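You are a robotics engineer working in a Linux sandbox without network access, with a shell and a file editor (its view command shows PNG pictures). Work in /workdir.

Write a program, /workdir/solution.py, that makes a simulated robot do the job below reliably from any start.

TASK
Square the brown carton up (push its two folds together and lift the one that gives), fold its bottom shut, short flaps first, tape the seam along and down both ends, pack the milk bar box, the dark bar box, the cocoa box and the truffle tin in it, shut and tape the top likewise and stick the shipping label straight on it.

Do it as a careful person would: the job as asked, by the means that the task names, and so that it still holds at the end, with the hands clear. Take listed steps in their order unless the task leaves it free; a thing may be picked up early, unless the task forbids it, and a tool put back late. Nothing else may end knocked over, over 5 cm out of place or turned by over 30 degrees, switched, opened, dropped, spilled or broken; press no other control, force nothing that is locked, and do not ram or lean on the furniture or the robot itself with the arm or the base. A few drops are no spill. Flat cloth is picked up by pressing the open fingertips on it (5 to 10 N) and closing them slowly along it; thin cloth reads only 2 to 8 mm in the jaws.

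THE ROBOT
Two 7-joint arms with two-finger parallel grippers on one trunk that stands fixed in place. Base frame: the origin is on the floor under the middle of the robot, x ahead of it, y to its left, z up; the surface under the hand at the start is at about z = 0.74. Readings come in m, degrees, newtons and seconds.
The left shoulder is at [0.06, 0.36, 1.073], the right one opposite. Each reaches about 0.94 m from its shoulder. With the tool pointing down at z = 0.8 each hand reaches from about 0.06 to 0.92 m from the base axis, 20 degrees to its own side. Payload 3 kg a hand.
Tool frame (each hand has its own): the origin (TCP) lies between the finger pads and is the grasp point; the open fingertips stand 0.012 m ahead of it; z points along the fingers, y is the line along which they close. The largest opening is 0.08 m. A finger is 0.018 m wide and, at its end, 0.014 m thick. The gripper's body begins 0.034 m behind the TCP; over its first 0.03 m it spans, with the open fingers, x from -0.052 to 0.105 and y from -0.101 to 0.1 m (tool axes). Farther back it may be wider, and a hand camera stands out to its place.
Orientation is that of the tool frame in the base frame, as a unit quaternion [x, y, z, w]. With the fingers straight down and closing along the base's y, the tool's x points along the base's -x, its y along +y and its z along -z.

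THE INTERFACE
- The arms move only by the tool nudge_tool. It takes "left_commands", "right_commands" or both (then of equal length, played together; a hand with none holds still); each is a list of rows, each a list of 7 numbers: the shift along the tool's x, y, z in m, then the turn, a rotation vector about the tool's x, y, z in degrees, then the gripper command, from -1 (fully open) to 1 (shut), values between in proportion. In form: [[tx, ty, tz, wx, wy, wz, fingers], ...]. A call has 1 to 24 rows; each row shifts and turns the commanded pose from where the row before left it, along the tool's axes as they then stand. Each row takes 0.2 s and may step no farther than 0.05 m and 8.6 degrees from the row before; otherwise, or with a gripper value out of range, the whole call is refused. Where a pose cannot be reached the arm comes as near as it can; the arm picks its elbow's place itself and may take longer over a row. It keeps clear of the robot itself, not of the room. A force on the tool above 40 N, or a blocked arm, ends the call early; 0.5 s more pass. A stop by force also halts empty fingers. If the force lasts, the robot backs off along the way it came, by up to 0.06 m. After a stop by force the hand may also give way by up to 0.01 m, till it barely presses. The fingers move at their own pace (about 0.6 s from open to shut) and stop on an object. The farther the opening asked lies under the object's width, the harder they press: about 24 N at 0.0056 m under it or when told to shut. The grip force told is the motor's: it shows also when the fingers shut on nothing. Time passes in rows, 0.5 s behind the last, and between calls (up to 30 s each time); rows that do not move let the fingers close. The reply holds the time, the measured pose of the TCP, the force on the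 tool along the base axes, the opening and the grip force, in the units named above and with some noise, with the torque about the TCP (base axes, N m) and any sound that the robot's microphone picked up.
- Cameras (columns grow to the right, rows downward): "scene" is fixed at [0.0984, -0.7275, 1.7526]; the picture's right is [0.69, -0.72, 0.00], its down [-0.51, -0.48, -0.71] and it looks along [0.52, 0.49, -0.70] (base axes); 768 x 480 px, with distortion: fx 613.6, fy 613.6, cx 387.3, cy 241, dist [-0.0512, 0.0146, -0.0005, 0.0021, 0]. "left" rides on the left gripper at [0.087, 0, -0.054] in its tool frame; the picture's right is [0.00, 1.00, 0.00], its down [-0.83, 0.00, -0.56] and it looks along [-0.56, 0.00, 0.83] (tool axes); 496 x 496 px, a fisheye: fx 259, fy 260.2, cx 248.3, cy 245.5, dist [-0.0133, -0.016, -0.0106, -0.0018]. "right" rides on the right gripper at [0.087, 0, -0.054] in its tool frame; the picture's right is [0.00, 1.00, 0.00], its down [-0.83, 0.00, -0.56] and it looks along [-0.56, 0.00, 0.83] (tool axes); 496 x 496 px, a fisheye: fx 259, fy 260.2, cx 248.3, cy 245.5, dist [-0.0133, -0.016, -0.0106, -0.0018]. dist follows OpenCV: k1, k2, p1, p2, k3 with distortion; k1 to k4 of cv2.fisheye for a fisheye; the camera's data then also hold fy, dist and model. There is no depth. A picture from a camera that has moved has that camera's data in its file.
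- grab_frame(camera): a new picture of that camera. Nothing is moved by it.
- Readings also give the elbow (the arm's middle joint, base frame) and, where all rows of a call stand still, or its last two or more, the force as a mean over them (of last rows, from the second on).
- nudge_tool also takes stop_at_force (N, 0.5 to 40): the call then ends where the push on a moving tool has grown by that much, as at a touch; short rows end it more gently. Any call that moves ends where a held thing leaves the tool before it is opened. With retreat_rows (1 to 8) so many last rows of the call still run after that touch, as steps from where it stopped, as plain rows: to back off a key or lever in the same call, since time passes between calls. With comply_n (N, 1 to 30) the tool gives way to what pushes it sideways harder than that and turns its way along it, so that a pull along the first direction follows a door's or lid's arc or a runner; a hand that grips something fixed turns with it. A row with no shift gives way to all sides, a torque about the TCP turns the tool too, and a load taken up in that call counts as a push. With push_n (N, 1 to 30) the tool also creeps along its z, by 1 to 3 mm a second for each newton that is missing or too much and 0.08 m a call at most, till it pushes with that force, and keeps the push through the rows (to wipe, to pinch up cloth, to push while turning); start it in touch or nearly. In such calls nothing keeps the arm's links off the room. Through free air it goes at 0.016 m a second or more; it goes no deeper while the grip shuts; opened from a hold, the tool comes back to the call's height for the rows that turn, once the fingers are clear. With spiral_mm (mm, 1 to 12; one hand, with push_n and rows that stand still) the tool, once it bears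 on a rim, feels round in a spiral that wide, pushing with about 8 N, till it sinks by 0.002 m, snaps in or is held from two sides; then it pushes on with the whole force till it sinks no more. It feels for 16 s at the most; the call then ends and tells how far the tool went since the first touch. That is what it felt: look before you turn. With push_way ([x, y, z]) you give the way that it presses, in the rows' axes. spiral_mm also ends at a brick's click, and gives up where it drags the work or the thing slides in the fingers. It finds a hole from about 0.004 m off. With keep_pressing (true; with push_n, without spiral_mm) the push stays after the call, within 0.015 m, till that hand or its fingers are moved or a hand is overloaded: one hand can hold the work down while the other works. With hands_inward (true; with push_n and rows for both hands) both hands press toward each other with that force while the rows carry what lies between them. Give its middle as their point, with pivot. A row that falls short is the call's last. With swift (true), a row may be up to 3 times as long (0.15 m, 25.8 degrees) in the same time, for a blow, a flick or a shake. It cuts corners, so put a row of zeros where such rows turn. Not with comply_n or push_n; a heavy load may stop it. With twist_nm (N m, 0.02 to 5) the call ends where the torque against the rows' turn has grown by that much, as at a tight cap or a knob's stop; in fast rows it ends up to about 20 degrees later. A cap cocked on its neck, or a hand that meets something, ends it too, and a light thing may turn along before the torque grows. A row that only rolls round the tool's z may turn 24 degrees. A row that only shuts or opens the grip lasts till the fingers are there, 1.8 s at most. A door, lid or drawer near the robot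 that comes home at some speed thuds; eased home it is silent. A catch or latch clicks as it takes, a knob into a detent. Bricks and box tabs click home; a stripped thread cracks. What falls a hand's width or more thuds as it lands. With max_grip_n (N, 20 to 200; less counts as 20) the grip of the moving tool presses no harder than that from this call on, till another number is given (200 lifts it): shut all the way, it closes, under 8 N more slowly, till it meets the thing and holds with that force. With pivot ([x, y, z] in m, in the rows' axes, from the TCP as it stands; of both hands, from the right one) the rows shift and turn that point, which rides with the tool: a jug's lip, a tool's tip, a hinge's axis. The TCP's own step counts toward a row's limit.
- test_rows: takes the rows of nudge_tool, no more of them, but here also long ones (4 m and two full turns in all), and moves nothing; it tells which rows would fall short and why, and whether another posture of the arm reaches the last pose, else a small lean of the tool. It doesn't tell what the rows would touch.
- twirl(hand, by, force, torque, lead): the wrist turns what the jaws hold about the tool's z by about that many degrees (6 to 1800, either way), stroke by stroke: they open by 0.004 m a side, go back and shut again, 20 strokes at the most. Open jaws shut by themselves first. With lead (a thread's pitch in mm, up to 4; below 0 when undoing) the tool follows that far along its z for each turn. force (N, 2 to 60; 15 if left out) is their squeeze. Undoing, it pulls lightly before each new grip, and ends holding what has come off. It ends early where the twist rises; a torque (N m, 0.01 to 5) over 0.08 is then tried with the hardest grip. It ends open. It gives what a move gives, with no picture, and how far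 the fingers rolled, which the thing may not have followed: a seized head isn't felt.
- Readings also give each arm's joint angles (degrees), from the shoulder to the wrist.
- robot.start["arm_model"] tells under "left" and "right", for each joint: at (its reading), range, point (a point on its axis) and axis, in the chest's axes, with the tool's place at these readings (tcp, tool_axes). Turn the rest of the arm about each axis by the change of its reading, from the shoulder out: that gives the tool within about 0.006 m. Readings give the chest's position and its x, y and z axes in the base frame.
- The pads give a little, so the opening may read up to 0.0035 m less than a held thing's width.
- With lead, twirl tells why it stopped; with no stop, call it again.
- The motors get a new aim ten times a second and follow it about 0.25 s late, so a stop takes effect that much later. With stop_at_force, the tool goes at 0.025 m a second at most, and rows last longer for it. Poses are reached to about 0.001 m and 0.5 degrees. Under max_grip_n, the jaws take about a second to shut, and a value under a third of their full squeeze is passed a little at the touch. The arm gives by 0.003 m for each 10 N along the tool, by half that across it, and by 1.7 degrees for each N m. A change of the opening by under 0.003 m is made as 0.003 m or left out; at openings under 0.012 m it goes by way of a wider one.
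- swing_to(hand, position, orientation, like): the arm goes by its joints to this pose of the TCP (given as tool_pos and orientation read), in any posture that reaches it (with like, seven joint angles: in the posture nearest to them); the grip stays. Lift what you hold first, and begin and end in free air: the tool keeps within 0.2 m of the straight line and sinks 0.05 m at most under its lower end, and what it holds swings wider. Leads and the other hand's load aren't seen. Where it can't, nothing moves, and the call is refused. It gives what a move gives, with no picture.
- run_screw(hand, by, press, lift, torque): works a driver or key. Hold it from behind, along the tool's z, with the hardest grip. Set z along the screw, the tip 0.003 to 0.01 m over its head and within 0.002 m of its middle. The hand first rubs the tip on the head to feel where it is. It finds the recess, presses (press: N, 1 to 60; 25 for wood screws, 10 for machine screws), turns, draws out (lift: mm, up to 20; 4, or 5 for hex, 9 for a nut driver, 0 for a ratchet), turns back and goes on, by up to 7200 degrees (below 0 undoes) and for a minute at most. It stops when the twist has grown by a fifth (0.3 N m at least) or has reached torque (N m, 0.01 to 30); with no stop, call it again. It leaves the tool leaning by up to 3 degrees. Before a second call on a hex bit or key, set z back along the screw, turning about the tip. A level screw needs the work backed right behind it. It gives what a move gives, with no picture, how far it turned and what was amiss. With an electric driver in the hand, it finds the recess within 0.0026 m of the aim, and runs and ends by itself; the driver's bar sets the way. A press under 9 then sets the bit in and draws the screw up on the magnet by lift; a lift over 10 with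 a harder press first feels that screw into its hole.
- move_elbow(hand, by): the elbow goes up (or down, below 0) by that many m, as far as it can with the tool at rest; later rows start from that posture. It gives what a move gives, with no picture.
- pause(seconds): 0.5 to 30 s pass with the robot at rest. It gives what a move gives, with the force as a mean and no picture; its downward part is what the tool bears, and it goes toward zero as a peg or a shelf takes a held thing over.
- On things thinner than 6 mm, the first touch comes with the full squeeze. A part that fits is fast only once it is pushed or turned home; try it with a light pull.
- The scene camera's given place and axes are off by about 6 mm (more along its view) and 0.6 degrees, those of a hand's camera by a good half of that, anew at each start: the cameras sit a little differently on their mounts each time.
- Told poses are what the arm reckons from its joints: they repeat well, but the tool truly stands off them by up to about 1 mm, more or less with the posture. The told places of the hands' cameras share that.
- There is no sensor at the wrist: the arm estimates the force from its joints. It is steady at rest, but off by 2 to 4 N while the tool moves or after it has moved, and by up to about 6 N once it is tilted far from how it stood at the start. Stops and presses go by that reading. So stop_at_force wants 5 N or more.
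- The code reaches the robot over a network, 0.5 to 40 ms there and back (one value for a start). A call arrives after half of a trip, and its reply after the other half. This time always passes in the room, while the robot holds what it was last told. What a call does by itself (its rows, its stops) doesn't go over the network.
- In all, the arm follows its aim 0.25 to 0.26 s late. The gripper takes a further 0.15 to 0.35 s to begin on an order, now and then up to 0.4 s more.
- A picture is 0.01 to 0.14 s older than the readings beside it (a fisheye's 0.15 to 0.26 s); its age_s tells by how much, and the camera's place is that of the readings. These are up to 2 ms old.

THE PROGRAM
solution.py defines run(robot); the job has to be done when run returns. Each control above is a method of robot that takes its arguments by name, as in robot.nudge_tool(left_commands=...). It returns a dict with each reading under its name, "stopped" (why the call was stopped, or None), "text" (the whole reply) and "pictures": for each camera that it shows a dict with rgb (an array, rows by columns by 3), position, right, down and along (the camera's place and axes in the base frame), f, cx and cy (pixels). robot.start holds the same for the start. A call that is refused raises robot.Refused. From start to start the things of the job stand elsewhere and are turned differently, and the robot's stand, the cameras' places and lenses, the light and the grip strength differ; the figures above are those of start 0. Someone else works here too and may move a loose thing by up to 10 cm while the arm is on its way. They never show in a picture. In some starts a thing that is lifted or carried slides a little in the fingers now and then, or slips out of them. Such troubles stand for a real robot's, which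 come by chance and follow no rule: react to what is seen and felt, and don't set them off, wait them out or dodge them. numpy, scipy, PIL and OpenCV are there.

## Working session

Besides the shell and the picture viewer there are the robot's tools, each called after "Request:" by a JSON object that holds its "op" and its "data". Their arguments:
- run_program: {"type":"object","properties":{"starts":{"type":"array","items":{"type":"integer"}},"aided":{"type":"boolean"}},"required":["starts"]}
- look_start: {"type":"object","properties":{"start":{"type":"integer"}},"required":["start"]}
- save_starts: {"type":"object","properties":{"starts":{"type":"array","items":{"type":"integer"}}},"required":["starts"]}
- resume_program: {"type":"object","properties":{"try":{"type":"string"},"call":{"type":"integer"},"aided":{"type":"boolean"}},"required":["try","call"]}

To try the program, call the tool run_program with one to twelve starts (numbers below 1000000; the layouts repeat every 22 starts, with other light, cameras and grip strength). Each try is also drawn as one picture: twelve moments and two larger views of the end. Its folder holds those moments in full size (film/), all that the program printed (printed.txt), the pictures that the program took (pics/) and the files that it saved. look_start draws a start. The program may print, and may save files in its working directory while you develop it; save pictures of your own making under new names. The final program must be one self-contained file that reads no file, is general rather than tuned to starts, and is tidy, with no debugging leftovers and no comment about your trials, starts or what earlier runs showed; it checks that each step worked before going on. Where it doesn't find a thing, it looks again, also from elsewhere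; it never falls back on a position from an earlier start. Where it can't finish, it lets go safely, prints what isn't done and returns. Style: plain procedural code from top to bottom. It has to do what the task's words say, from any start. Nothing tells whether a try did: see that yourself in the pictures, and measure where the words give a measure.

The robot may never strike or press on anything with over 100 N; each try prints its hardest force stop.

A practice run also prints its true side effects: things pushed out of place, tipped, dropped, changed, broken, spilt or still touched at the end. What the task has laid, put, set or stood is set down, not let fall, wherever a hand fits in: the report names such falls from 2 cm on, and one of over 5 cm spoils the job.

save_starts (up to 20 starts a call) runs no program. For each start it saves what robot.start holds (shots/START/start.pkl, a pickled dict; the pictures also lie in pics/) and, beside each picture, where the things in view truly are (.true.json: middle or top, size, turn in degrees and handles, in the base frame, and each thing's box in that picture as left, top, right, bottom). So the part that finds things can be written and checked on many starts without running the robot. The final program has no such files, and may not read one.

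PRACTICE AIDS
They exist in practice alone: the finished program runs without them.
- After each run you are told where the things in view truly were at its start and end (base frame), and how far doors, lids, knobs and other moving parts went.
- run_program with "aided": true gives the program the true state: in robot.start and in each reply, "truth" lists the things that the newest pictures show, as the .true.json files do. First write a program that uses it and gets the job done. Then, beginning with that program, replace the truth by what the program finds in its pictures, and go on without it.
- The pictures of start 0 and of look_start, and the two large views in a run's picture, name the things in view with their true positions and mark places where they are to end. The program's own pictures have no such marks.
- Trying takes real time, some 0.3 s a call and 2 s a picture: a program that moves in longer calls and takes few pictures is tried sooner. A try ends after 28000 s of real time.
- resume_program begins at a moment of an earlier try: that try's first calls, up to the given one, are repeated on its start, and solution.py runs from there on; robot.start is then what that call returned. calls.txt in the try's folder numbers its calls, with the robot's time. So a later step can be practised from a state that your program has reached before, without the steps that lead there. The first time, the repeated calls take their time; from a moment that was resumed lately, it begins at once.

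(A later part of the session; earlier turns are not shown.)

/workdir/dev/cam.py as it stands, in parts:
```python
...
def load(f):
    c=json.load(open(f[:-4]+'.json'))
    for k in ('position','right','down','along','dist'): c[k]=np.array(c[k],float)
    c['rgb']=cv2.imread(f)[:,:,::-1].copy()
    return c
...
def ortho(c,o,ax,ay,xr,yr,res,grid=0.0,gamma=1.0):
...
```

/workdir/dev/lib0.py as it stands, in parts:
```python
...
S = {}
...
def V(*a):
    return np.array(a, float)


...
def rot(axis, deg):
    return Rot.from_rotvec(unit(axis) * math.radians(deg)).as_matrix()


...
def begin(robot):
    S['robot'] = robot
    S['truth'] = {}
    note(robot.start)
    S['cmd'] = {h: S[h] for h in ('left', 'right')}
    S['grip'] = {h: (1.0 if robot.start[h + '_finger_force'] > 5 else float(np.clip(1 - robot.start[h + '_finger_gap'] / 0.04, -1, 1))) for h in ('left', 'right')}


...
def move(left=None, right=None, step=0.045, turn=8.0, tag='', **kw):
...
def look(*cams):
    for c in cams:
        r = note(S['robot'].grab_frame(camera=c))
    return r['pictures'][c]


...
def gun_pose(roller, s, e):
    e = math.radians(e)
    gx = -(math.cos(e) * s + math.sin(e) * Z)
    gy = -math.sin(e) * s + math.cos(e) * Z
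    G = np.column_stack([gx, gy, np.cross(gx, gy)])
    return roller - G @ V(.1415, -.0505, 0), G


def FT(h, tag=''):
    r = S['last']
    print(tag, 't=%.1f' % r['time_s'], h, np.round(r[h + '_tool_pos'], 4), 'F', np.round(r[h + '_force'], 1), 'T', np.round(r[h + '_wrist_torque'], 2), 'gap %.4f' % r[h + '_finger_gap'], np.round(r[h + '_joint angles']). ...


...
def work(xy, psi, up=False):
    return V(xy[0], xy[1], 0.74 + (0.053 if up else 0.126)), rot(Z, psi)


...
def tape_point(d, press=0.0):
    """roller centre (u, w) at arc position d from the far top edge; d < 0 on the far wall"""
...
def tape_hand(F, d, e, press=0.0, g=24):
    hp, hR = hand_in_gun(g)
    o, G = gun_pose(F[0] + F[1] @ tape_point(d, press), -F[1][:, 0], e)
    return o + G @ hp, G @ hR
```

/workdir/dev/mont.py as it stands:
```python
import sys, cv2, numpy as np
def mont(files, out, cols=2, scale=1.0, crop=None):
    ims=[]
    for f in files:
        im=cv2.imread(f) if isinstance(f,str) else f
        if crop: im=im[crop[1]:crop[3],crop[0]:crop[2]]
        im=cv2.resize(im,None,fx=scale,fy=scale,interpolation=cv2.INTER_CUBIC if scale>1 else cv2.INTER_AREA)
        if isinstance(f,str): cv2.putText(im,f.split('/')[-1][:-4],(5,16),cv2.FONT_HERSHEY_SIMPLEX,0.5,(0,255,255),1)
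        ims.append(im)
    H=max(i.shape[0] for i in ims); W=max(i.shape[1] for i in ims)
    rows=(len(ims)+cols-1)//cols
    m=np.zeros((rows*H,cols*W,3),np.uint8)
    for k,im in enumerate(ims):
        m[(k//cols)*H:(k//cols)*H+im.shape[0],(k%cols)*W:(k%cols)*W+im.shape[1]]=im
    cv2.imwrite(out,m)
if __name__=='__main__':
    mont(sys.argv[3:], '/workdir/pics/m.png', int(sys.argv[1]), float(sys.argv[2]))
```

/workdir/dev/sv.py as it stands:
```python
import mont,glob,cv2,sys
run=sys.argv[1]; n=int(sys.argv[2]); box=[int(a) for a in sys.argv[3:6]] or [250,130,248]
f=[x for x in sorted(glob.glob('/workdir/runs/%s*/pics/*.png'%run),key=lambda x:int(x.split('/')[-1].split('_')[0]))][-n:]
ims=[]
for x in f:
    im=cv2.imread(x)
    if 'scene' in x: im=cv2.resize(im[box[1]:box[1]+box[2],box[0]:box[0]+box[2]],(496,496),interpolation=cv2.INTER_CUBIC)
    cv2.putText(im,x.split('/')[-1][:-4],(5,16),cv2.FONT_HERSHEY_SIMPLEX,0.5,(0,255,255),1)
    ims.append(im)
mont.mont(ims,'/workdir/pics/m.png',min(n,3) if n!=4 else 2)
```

Request:
{"op": "resume_program", "data": {"try": "029_start11", "call": 136, "aided": true}}

```text
start 11: the program ran to its end; ended at 215 s after 15 calls; force stops 0; side effects: pk gun is still touched; picture: runs/032_start11/film.png
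truly, at the start (base frame, m): brown carton middle [0.724, -0.2, 0.742], turned -84.0 degrees; milk bar box middle [0.609, 0.029, 0.758], turned 110.0 degrees; brown carton inside top [0.679, -0.204, 0.818], turned -84.0 degrees; dark bar box middle [0.73, 0.03, 0.758], turned 166.0 degrees; cocoa box middle [0.711, 0.191, 0.758], turned 106.0 degrees; truffle tin middle [0.608, 0.157, 0.758], turned -12.0 degrees; shipping label middle [0.909, 0.049, 0.815], turned -90.0 degrees; brown carton back bottom flap middle [0.65, -0.358, 0.751], turned to 0.0 degrees (shut 90.0, open 0.0); brown carton back wall middle [0.739, -0.349, 0.751], turned to 178.0 degrees (shut 90.0, open 0.0); brown carton front bottom flap middle [0.635, -0.208, 0.742], turned to 0.0 degrees (shut 90.0, open 0.0); brown carton left bottom flap middle [0.636, -0.173, 0.748], turned to 0.0 degrees (shut 90.0, open 0.0); brown carton left wall middle [0.72, -0.165, 0.748], turned to 2.0 degrees (shut 90.0, open 0.0); brown carton back top flap middle [0.827, -0.34, 0.751], turned to 0.0 degrees (shut 90.0, open 0.0); brown carton front top flap middle [0.812, -0.191, 0.742], turned to 0.0 degrees (shut 90.0, open 0.0); brown carton left top flap middle [0.805, -0.156, 0.748], turned to 0.0 degrees (shut 90.0, open 0.0); red tape gun middle [0.819, -0.595, 0.769], turned -14.0 degrees
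truly, at the end (base frame, m): brown carton middle [0.666, -0.286, 0.866], turned -19.0 degrees; milk bar box middle [0.609, 0.029, 0.758], turned 110.0 degrees; brown carton inside top [0.691, -0.214, 0.911], turned -19.0 degrees; dark bar box middle [0.73, 0.03, 0.758], turned 166.0 degrees; cocoa box middle [0.711, 0.191, 0.758], turned 106.0 degrees; truffle tin middle [0.608, 0.157, 0.758], turned -12.0 degrees; shipping label middle [0.909, 0.049, 0.815], turned -90.0 degrees; red tape gun middle [0.608, -0.404, 1.101], turned -19.0 degrees; brown carton left bottom flap middle [0.624, -0.192, 0.913], turned to 90.0 degrees (shut 90.0, open 0.0); brown carton left wall middle [0.588, -0.178, 0.866], turned to 87.4 degrees (shut 90.0, open 0.0); brown carton front bottom flap middle [0.678, -0.25, 0.917], turned to 90.3 degrees (shut 90.0, open 0.0); brown carton back bottom flap middle [0.709, -0.179, 0.917], turned to 90.3 degrees (shut 90.0, open 0.0); brown carton left top flap middle [0.588, -0.178, 0.782], turned to -0.3 degrees (shut 90.0, open 0.0); brown carton back wall middle [0.722, -0.143, 0.866], turned to 92.6 degrees (shut 90.0, open 0.0); brown carton right bottom flap middle [0.764, -0.237, 0.913], turned to 90.0 degrees (shut 90.0, open 0.0); brown carton back top flap middle [0.722, -0.143, 0.778], turned to 0.7 degrees (shut 90.0, open 0.0)
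truly, parts that move: brown carton back bottom flap turns from 90 (shut) to 0 (open) degrees: 0 at the start, 0 to 90.3 on the way, 90.3 at the end; brown carton back wall turns from 90 (shut) to 0 (open) degrees: 178 at the start, 92.5 to 178 on the way, 92.6 at the end; brown carton front bottom flap turns from 90 (shut) to 0 (open) degrees: 0 at the start, 0 to 90.3 on the way, 90.3 at the end; brown carton left bottom flap turns from 90 (shut) to 0 (open) degrees: 0 at the start, 0 to 90 on the way, 90 at the end; brown carton left wall turns from 90 (shut) to 0 (open) degrees: 2 at the start, 2 to 87.5 on the way, 87.4 at the end; brown carton back top flap turns from 90 (shut) to 0 (open) degrees: 0 at the start, 0 to 0.7 on the way, 0.7 at the end; brown carton front top flap turns from 90 (shut) to 0 (open) degrees: 0 at the start, 0 to 1.6 on the way, 0 at the end; brown carton left top flap turns from 90 (shut) to 0 (open) degrees: 0 at the start, -0.3 to 0 on the way, -0.3 at the end
drag t=190 |l 0.684 -0.155 0.932 F[-15, 9, 30] g59.8 |r 0.585 -0.184 1.107 F[-2, 2, 4] g22.4
    >> heard: rip
 KB=90 KW=93 FB=90 LB=90 LT=-0 LW=87 RB=90 RW=87 ([0.662, -0.303, 0.866], -20.0, 90) F [-15, 9, 30] [-2, 2, 4] g 59.8 22.4
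 t=194.2 right [ 0.4577 -0.1378  1.0361] F [-1.9  0.7 -1.6] T [ 0.24 -0.4  -0.23] gap 0.0224 [-17, -29, 42, 165, 144, 57, -209] 
 t=197.9 right [ 0.4262 -0.1265  1.0051] F [-4.1  0.6 -3.5] T [ 0.18  0.47 -0.01] gap 0.0218 [-27, -38, 62, 170, 157, 64, -207] 
0.295 t=199.4 right [ 0.4263 -0.1261  0.9854] F [-4.   2.9 -3.7] T [ 0.3   0.5  -0.28] gap 0.0221 [-34, -39, 71, 171, 161, 69, -207] 
0.315 t=201.0 right [ 0.4276 -0.1271  0.9665] F [-5.5  2.5 -4.1] T [ 0.38  0.46 -0.27] gap 0.0221 [-40, -39, 78, 170, 163, 73, -207] 
30 t=202.5 right [ 0.4446 -0.1325  0.9919] F [-4.3  0.9 -5.7] T [ 0.49  0.37 -0.37] gap 0.0221 [-38, -40, 70, 168, 152, 68, -194] 
36 t=203.8 right [ 0.4575 -0.1372  1.0054] F [-5.7  2.8 -4.3] T [ 0.21  0.41 -0.43] gap 0.0221 [-39, -40, 66, 165, 145, 67, -186] 
40 t=204.9 right [ 0.4668 -0.1407  1.015 ] F [-3.9  1.2 -5.2] T [ 0.34  0.36 -0.19] gap 0.0221 [-40, -39, 64, 164, 140, 66, -181] 
43 t=205.8 right [ 0.4745 -0.1434  1.0209] F [-4.2  2.5 -4.4] T [ 0.22  0.42 -0.36] gap 0.0221 [-41, -38, 63, 162, 136, 66, -177] 
46 t=206.7 right [ 0.4818 -0.1467  1.0268] F [-3.3  1.  -5. ] T [ 0.35  0.47 -0.35] gap 0.0221 [-42, -37, 62, 161, 133, 66, -174] 
snap
off t=210 |l 0.687 -0.155 0.933 F[-9, 5, 30] g59.8 |r 0.566 -0.389 1.124 F[-3, 1, -7] g22.1
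look t=215 |l 0.552 -0.156 0.947 F[-2, 1, 1] g60.2 |r 0.566 -0.390 1.123 F[-3, 1, -5] g22.1
```

```bash
cd /workdir/dev; cat ../runs/032*/printed.txt | cut -c1-175; python3 sv.py 032 2
```

```text
drag t=190 |l 0.684 -0.155 0.932 F[-15, 9, 30] g59.8 |r 0.585 -0.184 1.107 F[-2, 2, 4] g22.4
    >> heard: rip
 KB=90 KW=93 FB=90 LB=90 LT=-0 LW=87 RB=90 RW=87 ([0.662, -0.303, 0.866], -20.0, 90) F [-15, 9, 30] [-2, 2, 4] g 59.8 22.4
 t=194.2 right [ 0.4577 -0.1378  1.0361] F [-1.9  0.7 -1.6] T [ 0.24 -0.4  -0.23] gap 0.0224 [-17, -29, 42, 165, 144, 57, -209] 
 t=197.9 right [ 0.4262 -0.1265  1.0051] F [-4.1  0.6 -3.5] T [ 0.18  0.47 -0.01] gap 0.0218 [-27, -38, 62, 170, 157, 64, -207] 
0.295 t=199.4 right [ 0.4263 -0.1261  0.9854] F [-4.   2.9 -3.7] T [ 0.3   0.5  -0.28] gap 0.0221 [-34, -39, 71, 171, 161, 69, -207] 
0.315 t=201.0 right [ 0.4276 -0.1271  0.9665] F [-5.5  2.5 -4.1] T [ 0.38  0.46 -0.27] gap 0.0221 [-40, -39, 78, 170, 163, 73, -207] 
30 t=202.5 right [ 0.4446 -0.1325  0.9919] F [-4.3  0.9 -5.7] T [ 0.49  0.37 -0.37] gap 0.0221 [-38, -40, 70, 168, 152, 68, -194] 
36 t=203.8 right [ 0.4575 -0.1372  1.0054] F [-5.7  2.8 -4.3] T [ 0.21  0.41 -0.43] gap 0.0221 [-39, -40, 66, 165, 145, 67, -186] 
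40 t=204.9 right [ 0.4668 -0.1407  1.015 ] F [-3.9  1.2 -5.2] T [ 0.34  0.36 -0.19] gap 0.0221 [-40, -39, 64, 164, 140, 66, -181] 
43 t=205.8 right [ 0.4745 -0.1434  1.0209] F [-4.2  2.5 -4.4] T [ 0.22  0.42 -0.36] gap 0.0221 [-41, -38, 63, 162, 136, 66, -177] 
46 t=206.7 right [ 0.4818 -0.1467  1.0268] F [-3.3  1.  -5. ] T [ 0.35  0.47 -0.35] gap 0.0221 [-42, -37, 62, 161, 133, 66, -174] 
snap
off t=210 |l 0.687 -0.155 0.933 F[-9, 5, 30] g59.8 |r 0.566 -0.389 1.124 F[-3, 1, -7] g22.1
look t=215 |l 0.552 -0.156 0.947 F[-2, 1, 1] g60.2 |r 0.566 -0.390 1.123 F[-3, 1, -5] g22.1
```

View /workdir/pics/m.png

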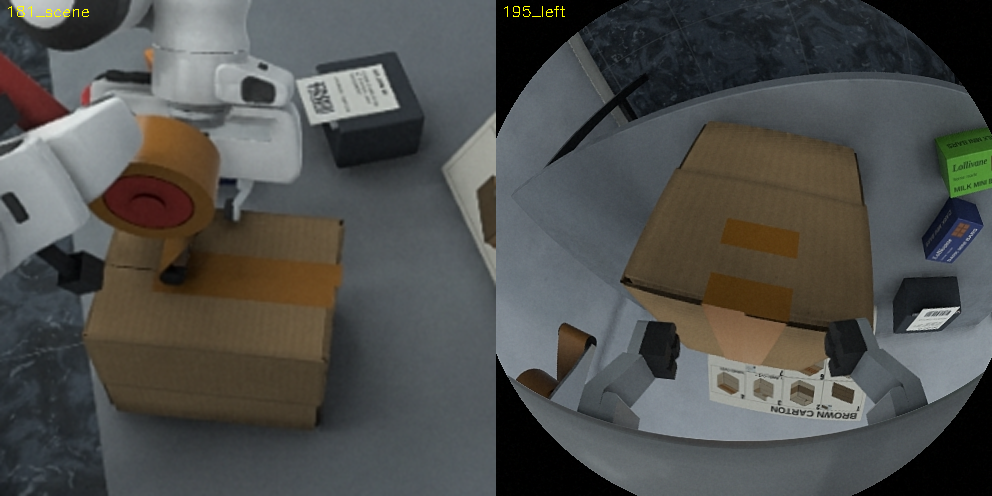

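```bash
cd /workdir/dev; python3 - <<'E'
import cam,cv2,mont,numpy as np
from lib0 import *
ims=[]
for f,c0,sg in (('032_start11/pics/195_left.png',(0.588,-0.178),-1),('030_start11/pics/199_left.png',(0.542,-0.163),-1),('030_start11/pics/201_right.png',(0.754,-0.236),1)):
    c=cam.load('/workdir/runs/'+f)
    G=rot(Z,-21.5)
    o=V(*c0,0.9188)+G[:,0]*0.0018*sg
    ims.append(cam.ortho(c,o,G[:,1],Z,(-0.06,0.06),(-0.11,0.02),0.00025,grid=0.02,gamma=0.6))
mont.mont(ims,'/workdir/pics/m.png',3)
E
```

```text
(no output)
```

View /workdir/pics/m.png

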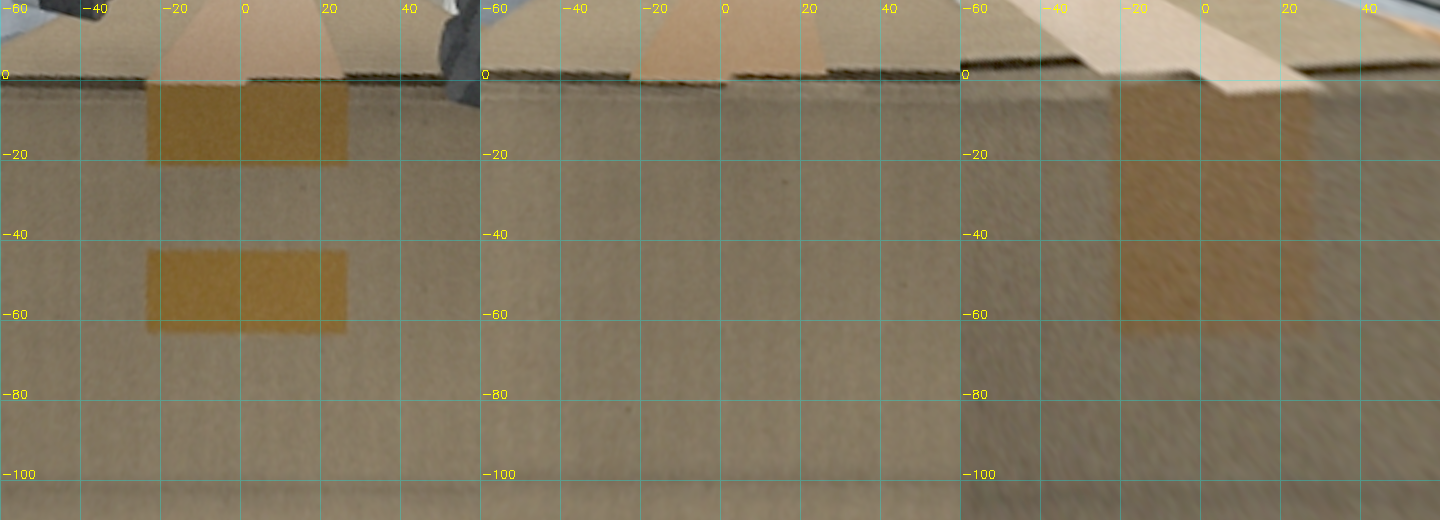

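```bash
cd /workdir/dev
cat > e28.py <<'E'

def run(robot):
    begin(robot)
    F = work(V(0.650, -0.207), -20)
    for pr in (0.002, 0.003, 0.004, 0.005, 0.006):
        move(right=[tape_hand(F, -0.056, 84, press=-0.005)], step=0.02, tag=None)
        move(right=[tape_hand(F, -0.056, 84, press=pr), tape_hand(F, -0.048, 84, press=pr)], step=0.003, tag=None); FT('right', pr)
        p, R = S['cmd']['right']
        print('   dev', np.round(F[1].T @ (S['right'][0] - p) * 1000, 1), np.round(F[1].T @ Rot.from_matrix(S['right'][1] @ R.T).as_rotvec() * 57.3, 2))
        move(right=[tape_hand(F, -0.048, 84, press=-0.01), tape_hand(F, -0.085, 84, press=-0.045)], step=0.02, tag=None); look('right')
    for pr in (0.006, 0.009, 0.012, 0.016, 0.02, 0.03, 0.01, -0.01):
        move(right=[tape_hand(F, -0.03, 84, press=pr)], step=0.005, tag=None); FT('right', pr)
        p, R = S['cmd']['right']
        print('   dev', np.round(F[1].T @ (S['right'][0] - p) * 1000, 1), np.round(F[1].T @ Rot.from_matrix(S['right'][1] @ R.T).as_rotvec() * 57.3, 2))
    look('right'); print(S['truth']['red tape gun'], gun_pose(F[0] + F[1] @ tape_point(-0.03, -0.01), -F[1][:, 0], 84)[0])
E
cat lib0.py e28.py > ../solution.py
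```

```text
(no output)
```

Request:
{"op": "resume_program", "data": {"try": "027_start11", "call": 114, "aided": true}}

```text
start 11: the program ran to its end; ended at 190 s after 29 calls; force stops 0; side effects: pk carton back bottom is still touched; pk carton front bottom is still touched; pk gun is still touched; picture: runs/033_start11/film.png
truly, at the start (base frame, m): brown carton middle [0.724, -0.2, 0.742], turned -84.0 degrees; milk bar box middle [0.609, 0.029, 0.758], turned 110.0 degrees; brown carton inside top [0.679, -0.204, 0.818], turned -84.0 degrees; dark bar box middle [0.73, 0.03, 0.758], turned 166.0 degrees; cocoa box middle [0.711, 0.191, 0.758], turned 106.0 degrees; truffle tin middle [0.608, 0.157, 0.758], turned -12.0 degrees; shipping label middle [0.909, 0.049, 0.815], turned -90.0 degrees; brown carton back bottom flap middle [0.65, -0.358, 0.751], turned to 0.0 degrees (shut 90.0, open 0.0); brown carton back wall middle [0.739, -0.349, 0.751], turned to 178.0 degrees (shut 90.0, open 0.0); brown carton front bottom flap middle [0.635, -0.208, 0.742], turned to 0.0 degrees (shut 90.0, open 0.0); brown carton left bottom flap middle [0.636, -0.173, 0.748], turned to 0.0 degrees (shut 90.0, open 0.0); brown carton left wall middle [0.72, -0.165, 0.748], turned to 2.0 degrees (shut 90.0, open 0.0); brown carton back top flap middle [0.827, -0.34, 0.751], turned to 0.0 degrees (shut 90.0, open 0.0); brown carton front top flap middle [0.812, -0.191, 0.742], turned to 0.0 degrees (shut 90.0, open 0.0); brown carton left top flap middle [0.805, -0.156, 0.748], turned to 0.0 degrees (shut 90.0, open 0.0); red tape gun middle [0.819, -0.595, 0.769], turned -14.0 degrees
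truly, at the end (base frame, m): brown carton middle [0.622, -0.28, 0.866], turned -19.0 degrees; milk bar box middle [0.609, 0.029, 0.758], turned 110.0 degrees; dark bar box middle [0.73, 0.03, 0.758], turned 166.0 degrees; cocoa box middle [0.711, 0.191, 0.758], turned 106.0 degrees; truffle tin middle [0.608, 0.157, 0.758], turned -12.0 degrees; shipping label middle [0.909, 0.049, 0.815], turned -90.0 degrees; brown carton left bottom flap middle [0.58, -0.185, 0.913], turned to 90.0 degrees (shut 90.0, open 0.0); brown carton left wall middle [0.545, -0.171, 0.866], turned to 87.5 degrees (shut 90.0, open 0.0); red tape gun middle [0.814, -0.265, 1.029], turned -6.0 degrees; brown carton front bottom flap middle [0.635, -0.244, 0.917], turned to 90.3 degrees (shut 90.0, open 0.0); brown carton back bottom flap middle [0.666, -0.173, 0.917], turned to 90.3 degrees (shut 90.0, open 0.0); brown carton back wall middle [0.679, -0.137, 0.867], turned to 92.5 degrees (shut 90.0, open 0.0); brown carton left top flap middle [0.545, -0.171, 0.781], turned to -0.3 degrees (shut 90.0, open 0.0); brown carton right bottom flap middle [0.72, -0.231, 0.913], turned to 90.0 degrees (shut 90.0, open 0.0); brown carton front top flap middle [0.623, -0.279, 0.778], turned to 1.6 degrees (shut 90.0, open 0.0); brown carton right wall middle [0.756, -0.245, 0.867], turned to 87.5 degrees (shut 90.0, open 0.0)
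truly, parts that move: brown carton back bottom flap turns from 90 (shut) to 0 (open) degrees: 0 at the start, 0 to 90.3 on the way, 90.3 at the end; brown carton back wall turns from 90 (shut) to 0 (open) degrees: 178 at the start, 92.2 to 178 on the way, 92.5 at the end; brown carton front bottom flap turns from 90 (shut) to 0 (open) degrees: 0 at the start, 0 to 90.3 on the way, 90.3 at the end; brown carton left bottom flap turns from 90 (shut) to 0 (open) degrees: 0 at the start, 0 to 90 on the way, 90 at the end; brown carton left wall turns from 90 (shut) to 0 (open) degrees: 2 at the start, 2 to 87.8 on the way, 87.5 at the end; brown carton back top flap turns from 90 (shut) to 0 (open) degrees: 0 at the start, 0 to 0 on the way, 0 at the end; brown carton front top flap turns from 90 (shut) to 0 (open) degrees: 0 at the start, 0 to 1.7 on the way, 1.6 at the end; brown carton left top flap turns from 90 (shut) to 0 (open) degrees: 0 at the start, -0.3 to 0 on the way, -0.3 at the end
0.002 t=161.0 right [ 0.7812 -0.2548  1.0598] F [-0.6  0.2 -5.8] T [ 0.07 -0.5  -0.4 ] gap 0.0221 [-2, 26, 0, 97, 80, 61, -123] 
   dev [ 1.2 -0.  -0.1] [ 0.2  -0.19 -0.14]
0.003 t=165.1 right [ 0.7804 -0.2543  1.0605] F [ 0.1 -0.2 -5.5] T [ 0.04 -0.57 -0.24] gap 0.0221 [-2, 26, 0, 97, 79, 60, -123] 
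   dev [1.3 0.2 0.6] [ 0.22 -0.33 -0.23]
0.004 t=169.2 right [ 0.7796 -0.2537  1.0602] F [-0.3  0.1 -7.2] T [ 0.22 -0.66 -0.45] gap 0.0221 [-1, 26, -2, 97, 80, 61, -123] 
   dev [1.3 0.4 0.3] [ 0.01 -0.57 -0.09]
0.005 t=173.6 right [ 0.7785 -0.2539  1.0607] F [ 2.2  1.  -5.2] T [-0.04 -0.48 -0.22] gap 0.0221 [-2, 26, -1, 98, 80, 61, -124] 
   dev [ 1.4 -0.1  0.8] [ 0.11 -0.76 -0.21]
0.006 t=178.0 right [ 0.778  -0.2535  1.0606] F [ 0.6 -0.2 -4.9] T [-0.16 -0.54 -0.36] gap 0.0221 [-2, 26, 0, 98, 80, 60, -124] 
   dev [1.8 0.1 0.7] [ 0.06 -0.84 -0.26]
0.006 t=183.0 right [ 0.7782 -0.2534  1.0784] F [ 0.9 -0.7 -5.4] T [ 0.01 -0.7  -0.27] gap 0.0221 [-2, 24, 0, 97, 79, 60, -122] 
   dev [1.9 0.2 0.5] [ 0.06 -0.84 -0.26]
0.009 t=183.7 right [ 0.776  -0.2529  1.0789] F [ 1.9  0.  -4.8] T [-0.07 -0.84 -0.29] gap 0.0221 [-2, 24, 0, 98, 79, 60, -122] 
   dev [ 2.7 -0.   1. ] [ 0.13 -1.19 -0.3 ]
0.012 t=184.4 right [ 0.7734 -0.2519  1.079 ] F [ 1.9  0.7 -4.4] T [-0.16 -0.77 -0.36] gap 0.0224 [-2, 24, 0, 99, 79, 60, -123] 
   dev [2.9 0.  1.1] [ 0.14 -1.28 -0.17]
0.016 t=185.1 right [ 0.7695 -0.2505  1.0792] F [ 2.7 -0.1 -5.1] T [ 0.05 -0.88 -0.3 ] gap 0.0227 [-2, 23, 1, 100, 79, 60, -123] 
   dev [ 2.8 -0.   1.3] [ 0.2  -1.36 -0.33]
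0.02 t=185.8 right [ 0.7655 -0.2488  1.0789] F [ 2.4  0.1 -5.9] T [-0.04 -1.09 -0.22] gap 0.0230 [-2, 22, 1, 101, 80, 60, -123] 
   dev [2.4 0.2 1. ] [ 0.2  -1.36 -0.33]
0.03 t=186.9 right [ 0.7568 -0.246   1.0793] F [ 1.6  0.3 -5.1] T [-0.02 -1.03 -0.43] gap 0.0240 [-2, 21, 1, 103, 80, 59, -124] 
   dev [ 3.3 -0.1  1.4] [ 0.19 -1.54 -0.34]
0.01 t=188.4 right [ 0.7741 -0.2523  1.0783] F [-0.4  1.4 -4.2] T [-0.12 -0.27 -0.22] gap 0.0227 [-3, 24, 1, 98, 79, 61, -122] 
   dev [ 1.7 -0.1  0.4] [ 0.14 -0.27 -0.2 ]
-0.01 t=189.9 right [ 0.7928 -0.2582  1.0771] F [-3.4  1.4 -5.5] T [ 0.17 -0.09 -0.38] gap 0.0221 [-1, 28, -2, 93, 78, 63, -120] 
   dev [ 1.3  0.7 -0.8] [ 0.18  0.24 -0.05]
{'name': 'red tape gun', 'centre': [0.814, -0.265, 1.029], 'size': [0.307, 0.125, 0.058], 'yaw': -6.0, 'tilt': 91, 'foot_top_z': [0.869, 1.189], 'handles': [[0.788, -0.258, 1.12]]} [ 0.8107 -0.2655  1.0348]
```

```bash
cd /workdir/dev; cat ../runs/033*/printed.txt | cut -c1-175 | head -20; python3 sv.py 033 6
```

```text
0.002 t=161.0 right [ 0.7812 -0.2548  1.0598] F [-0.6  0.2 -5.8] T [ 0.07 -0.5  -0.4 ] gap 0.0221 [-2, 26, 0, 97, 80, 61, -123] 
   dev [ 1.2 -0.  -0.1] [ 0.2  -0.19 -0.14]
0.003 t=165.1 right [ 0.7804 -0.2543  1.0605] F [ 0.1 -0.2 -5.5] T [ 0.04 -0.57 -0.24] gap 0.0221 [-2, 26, 0, 97, 79, 60, -123] 
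   dev [1.3 0.2 0.6] [ 0.22 -0.33 -0.23]
0.004 t=169.2 right [ 0.7796 -0.2537  1.0602] F [-0.3  0.1 -7.2] T [ 0.22 -0.66 -0.45] gap 0.0221 [-1, 26, -2, 97, 80, 61, -123] 
   dev [1.3 0.4 0.3] [ 0.01 -0.57 -0.09]
0.005 t=173.6 right [ 0.7785 -0.2539  1.0607] F [ 2.2  1.  -5.2] T [-0.04 -0.48 -0.22] gap 0.0221 [-2, 26, -1, 98, 80, 61, -124] 
   dev [ 1.4 -0.1  0.8] [ 0.11 -0.76 -0.21]
0.006 t=178.0 right [ 0.778  -0.2535  1.0606] F [ 0.6 -0.2 -4.9] T [-0.16 -0.54 -0.36] gap 0.0221 [-2, 26, 0, 98, 80, 60, -124] 
   dev [1.8 0.1 0.7] [ 0.06 -0.84 -0.26]
0.006 t=183.0 right [ 0.7782 -0.2534  1.0784] F [ 0.9 -0.7 -5.4] T [ 0.01 -0.7  -0.27] gap 0.0221 [-2, 24, 0, 97, 79, 60, -122] 
   dev [1.9 0.2 0.5] [ 0.06 -0.84 -0.26]
0.009 t=183.7 right [ 0.776  -0.2529  1.0789] F [ 1.9  0.  -4.8] T [-0.07 -0.84 -0.29] gap 0.0221 [-2, 24, 0, 98, 79, 60, -122] 
   dev [ 2.7 -0.   1. ] [ 0.13 -1.19 -0.3 ]
0.012 t=184.4 right [ 0.7734 -0.2519  1.079 ] F [ 1.9  0.7 -4.4] T [-0.16 -0.77 -0.36] gap 0.0224 [-2, 24, 0, 99, 79, 60, -123] 
   dev [2.9 0.  1.1] [ 0.14 -1.28 -0.17]
0.016 t=185.1 right [ 0.7695 -0.2505  1.0792] F [ 2.7 -0.1 -5.1] T [ 0.05 -0.88 -0.3 ] gap 0.0227 [-2, 23, 1, 100, 79, 60, -123] 
   dev [ 2.8 -0.   1.3] [ 0.2  -1.36 -0.33]
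0.02 t=185.8 right [ 0.7655 -0.2488  1.0789] F [ 2.4  0.1 -5.9] T [-0.04 -1.09 -0.22] gap 0.0230 [-2, 22, 1, 101, 80, 60, -123] 
   dev [2.4 0.2 1. ] [ 0.2  -1.36 -0.33]
```

View /workdir/pics/m.png

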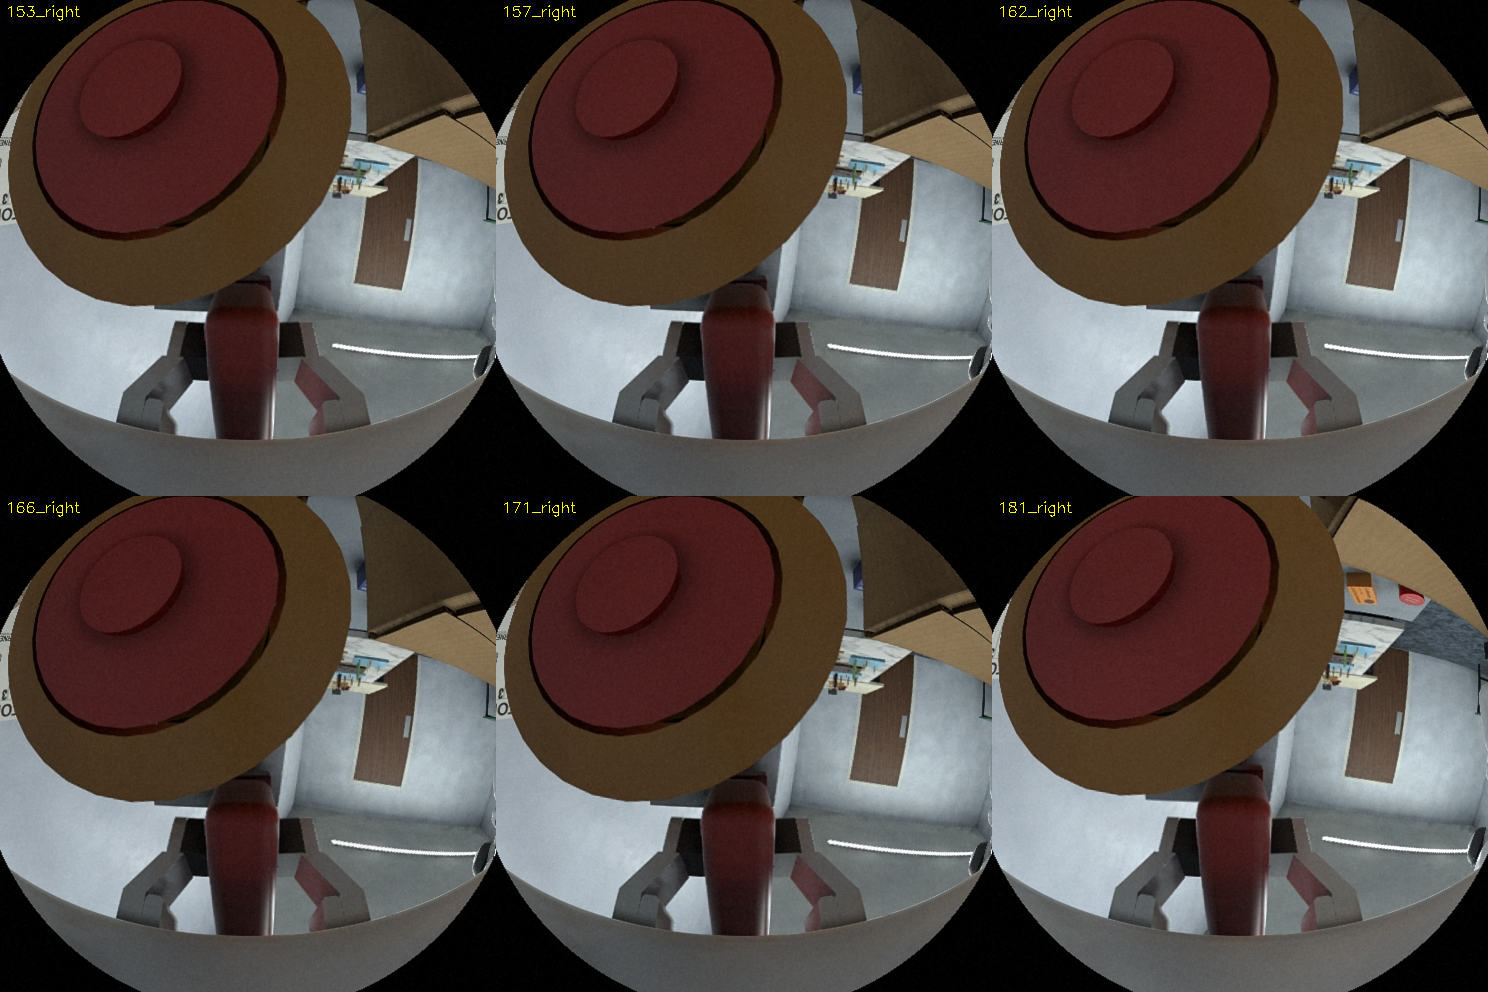

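```bash
cd /workdir; ls; ls dev runs
```

```text
dev
pics
runs
shots
solution.py
start0
tools_show.py
dev:
cam.py
e1.py
e10.py
e11.py
e12.py
e13.py
e14.py
e15.py
e16.py
e17.py
e18.py
e19.py
e2.py
e20.py
e21.py
e22.py
e23.py
e24.py
e25.py
e26.py
e27.py
e28.py
e3.py
e4.py
e5.py
e6.py
e7.py
e8.py
e9.py
k1.py
k2.py
k3.py
k4.py
k5.py
kin.py
lib0.py
mont.py
sv.py

runs:
002_start0
003_start11
004_start6
005_start11
006_start8
007_start8
008_start8
009_start8
010_start8
011_start8
012_start11
013_start11
014_start11
015_start11
016_start11
017_start11
018_start11
019_start11
020_start11
021_start11
022_start11
023_start11
024_start11
025_start11
026_start11
027_start11
028_start11
029_start11
030_start11
031_start11
032_start11
033_start11
```

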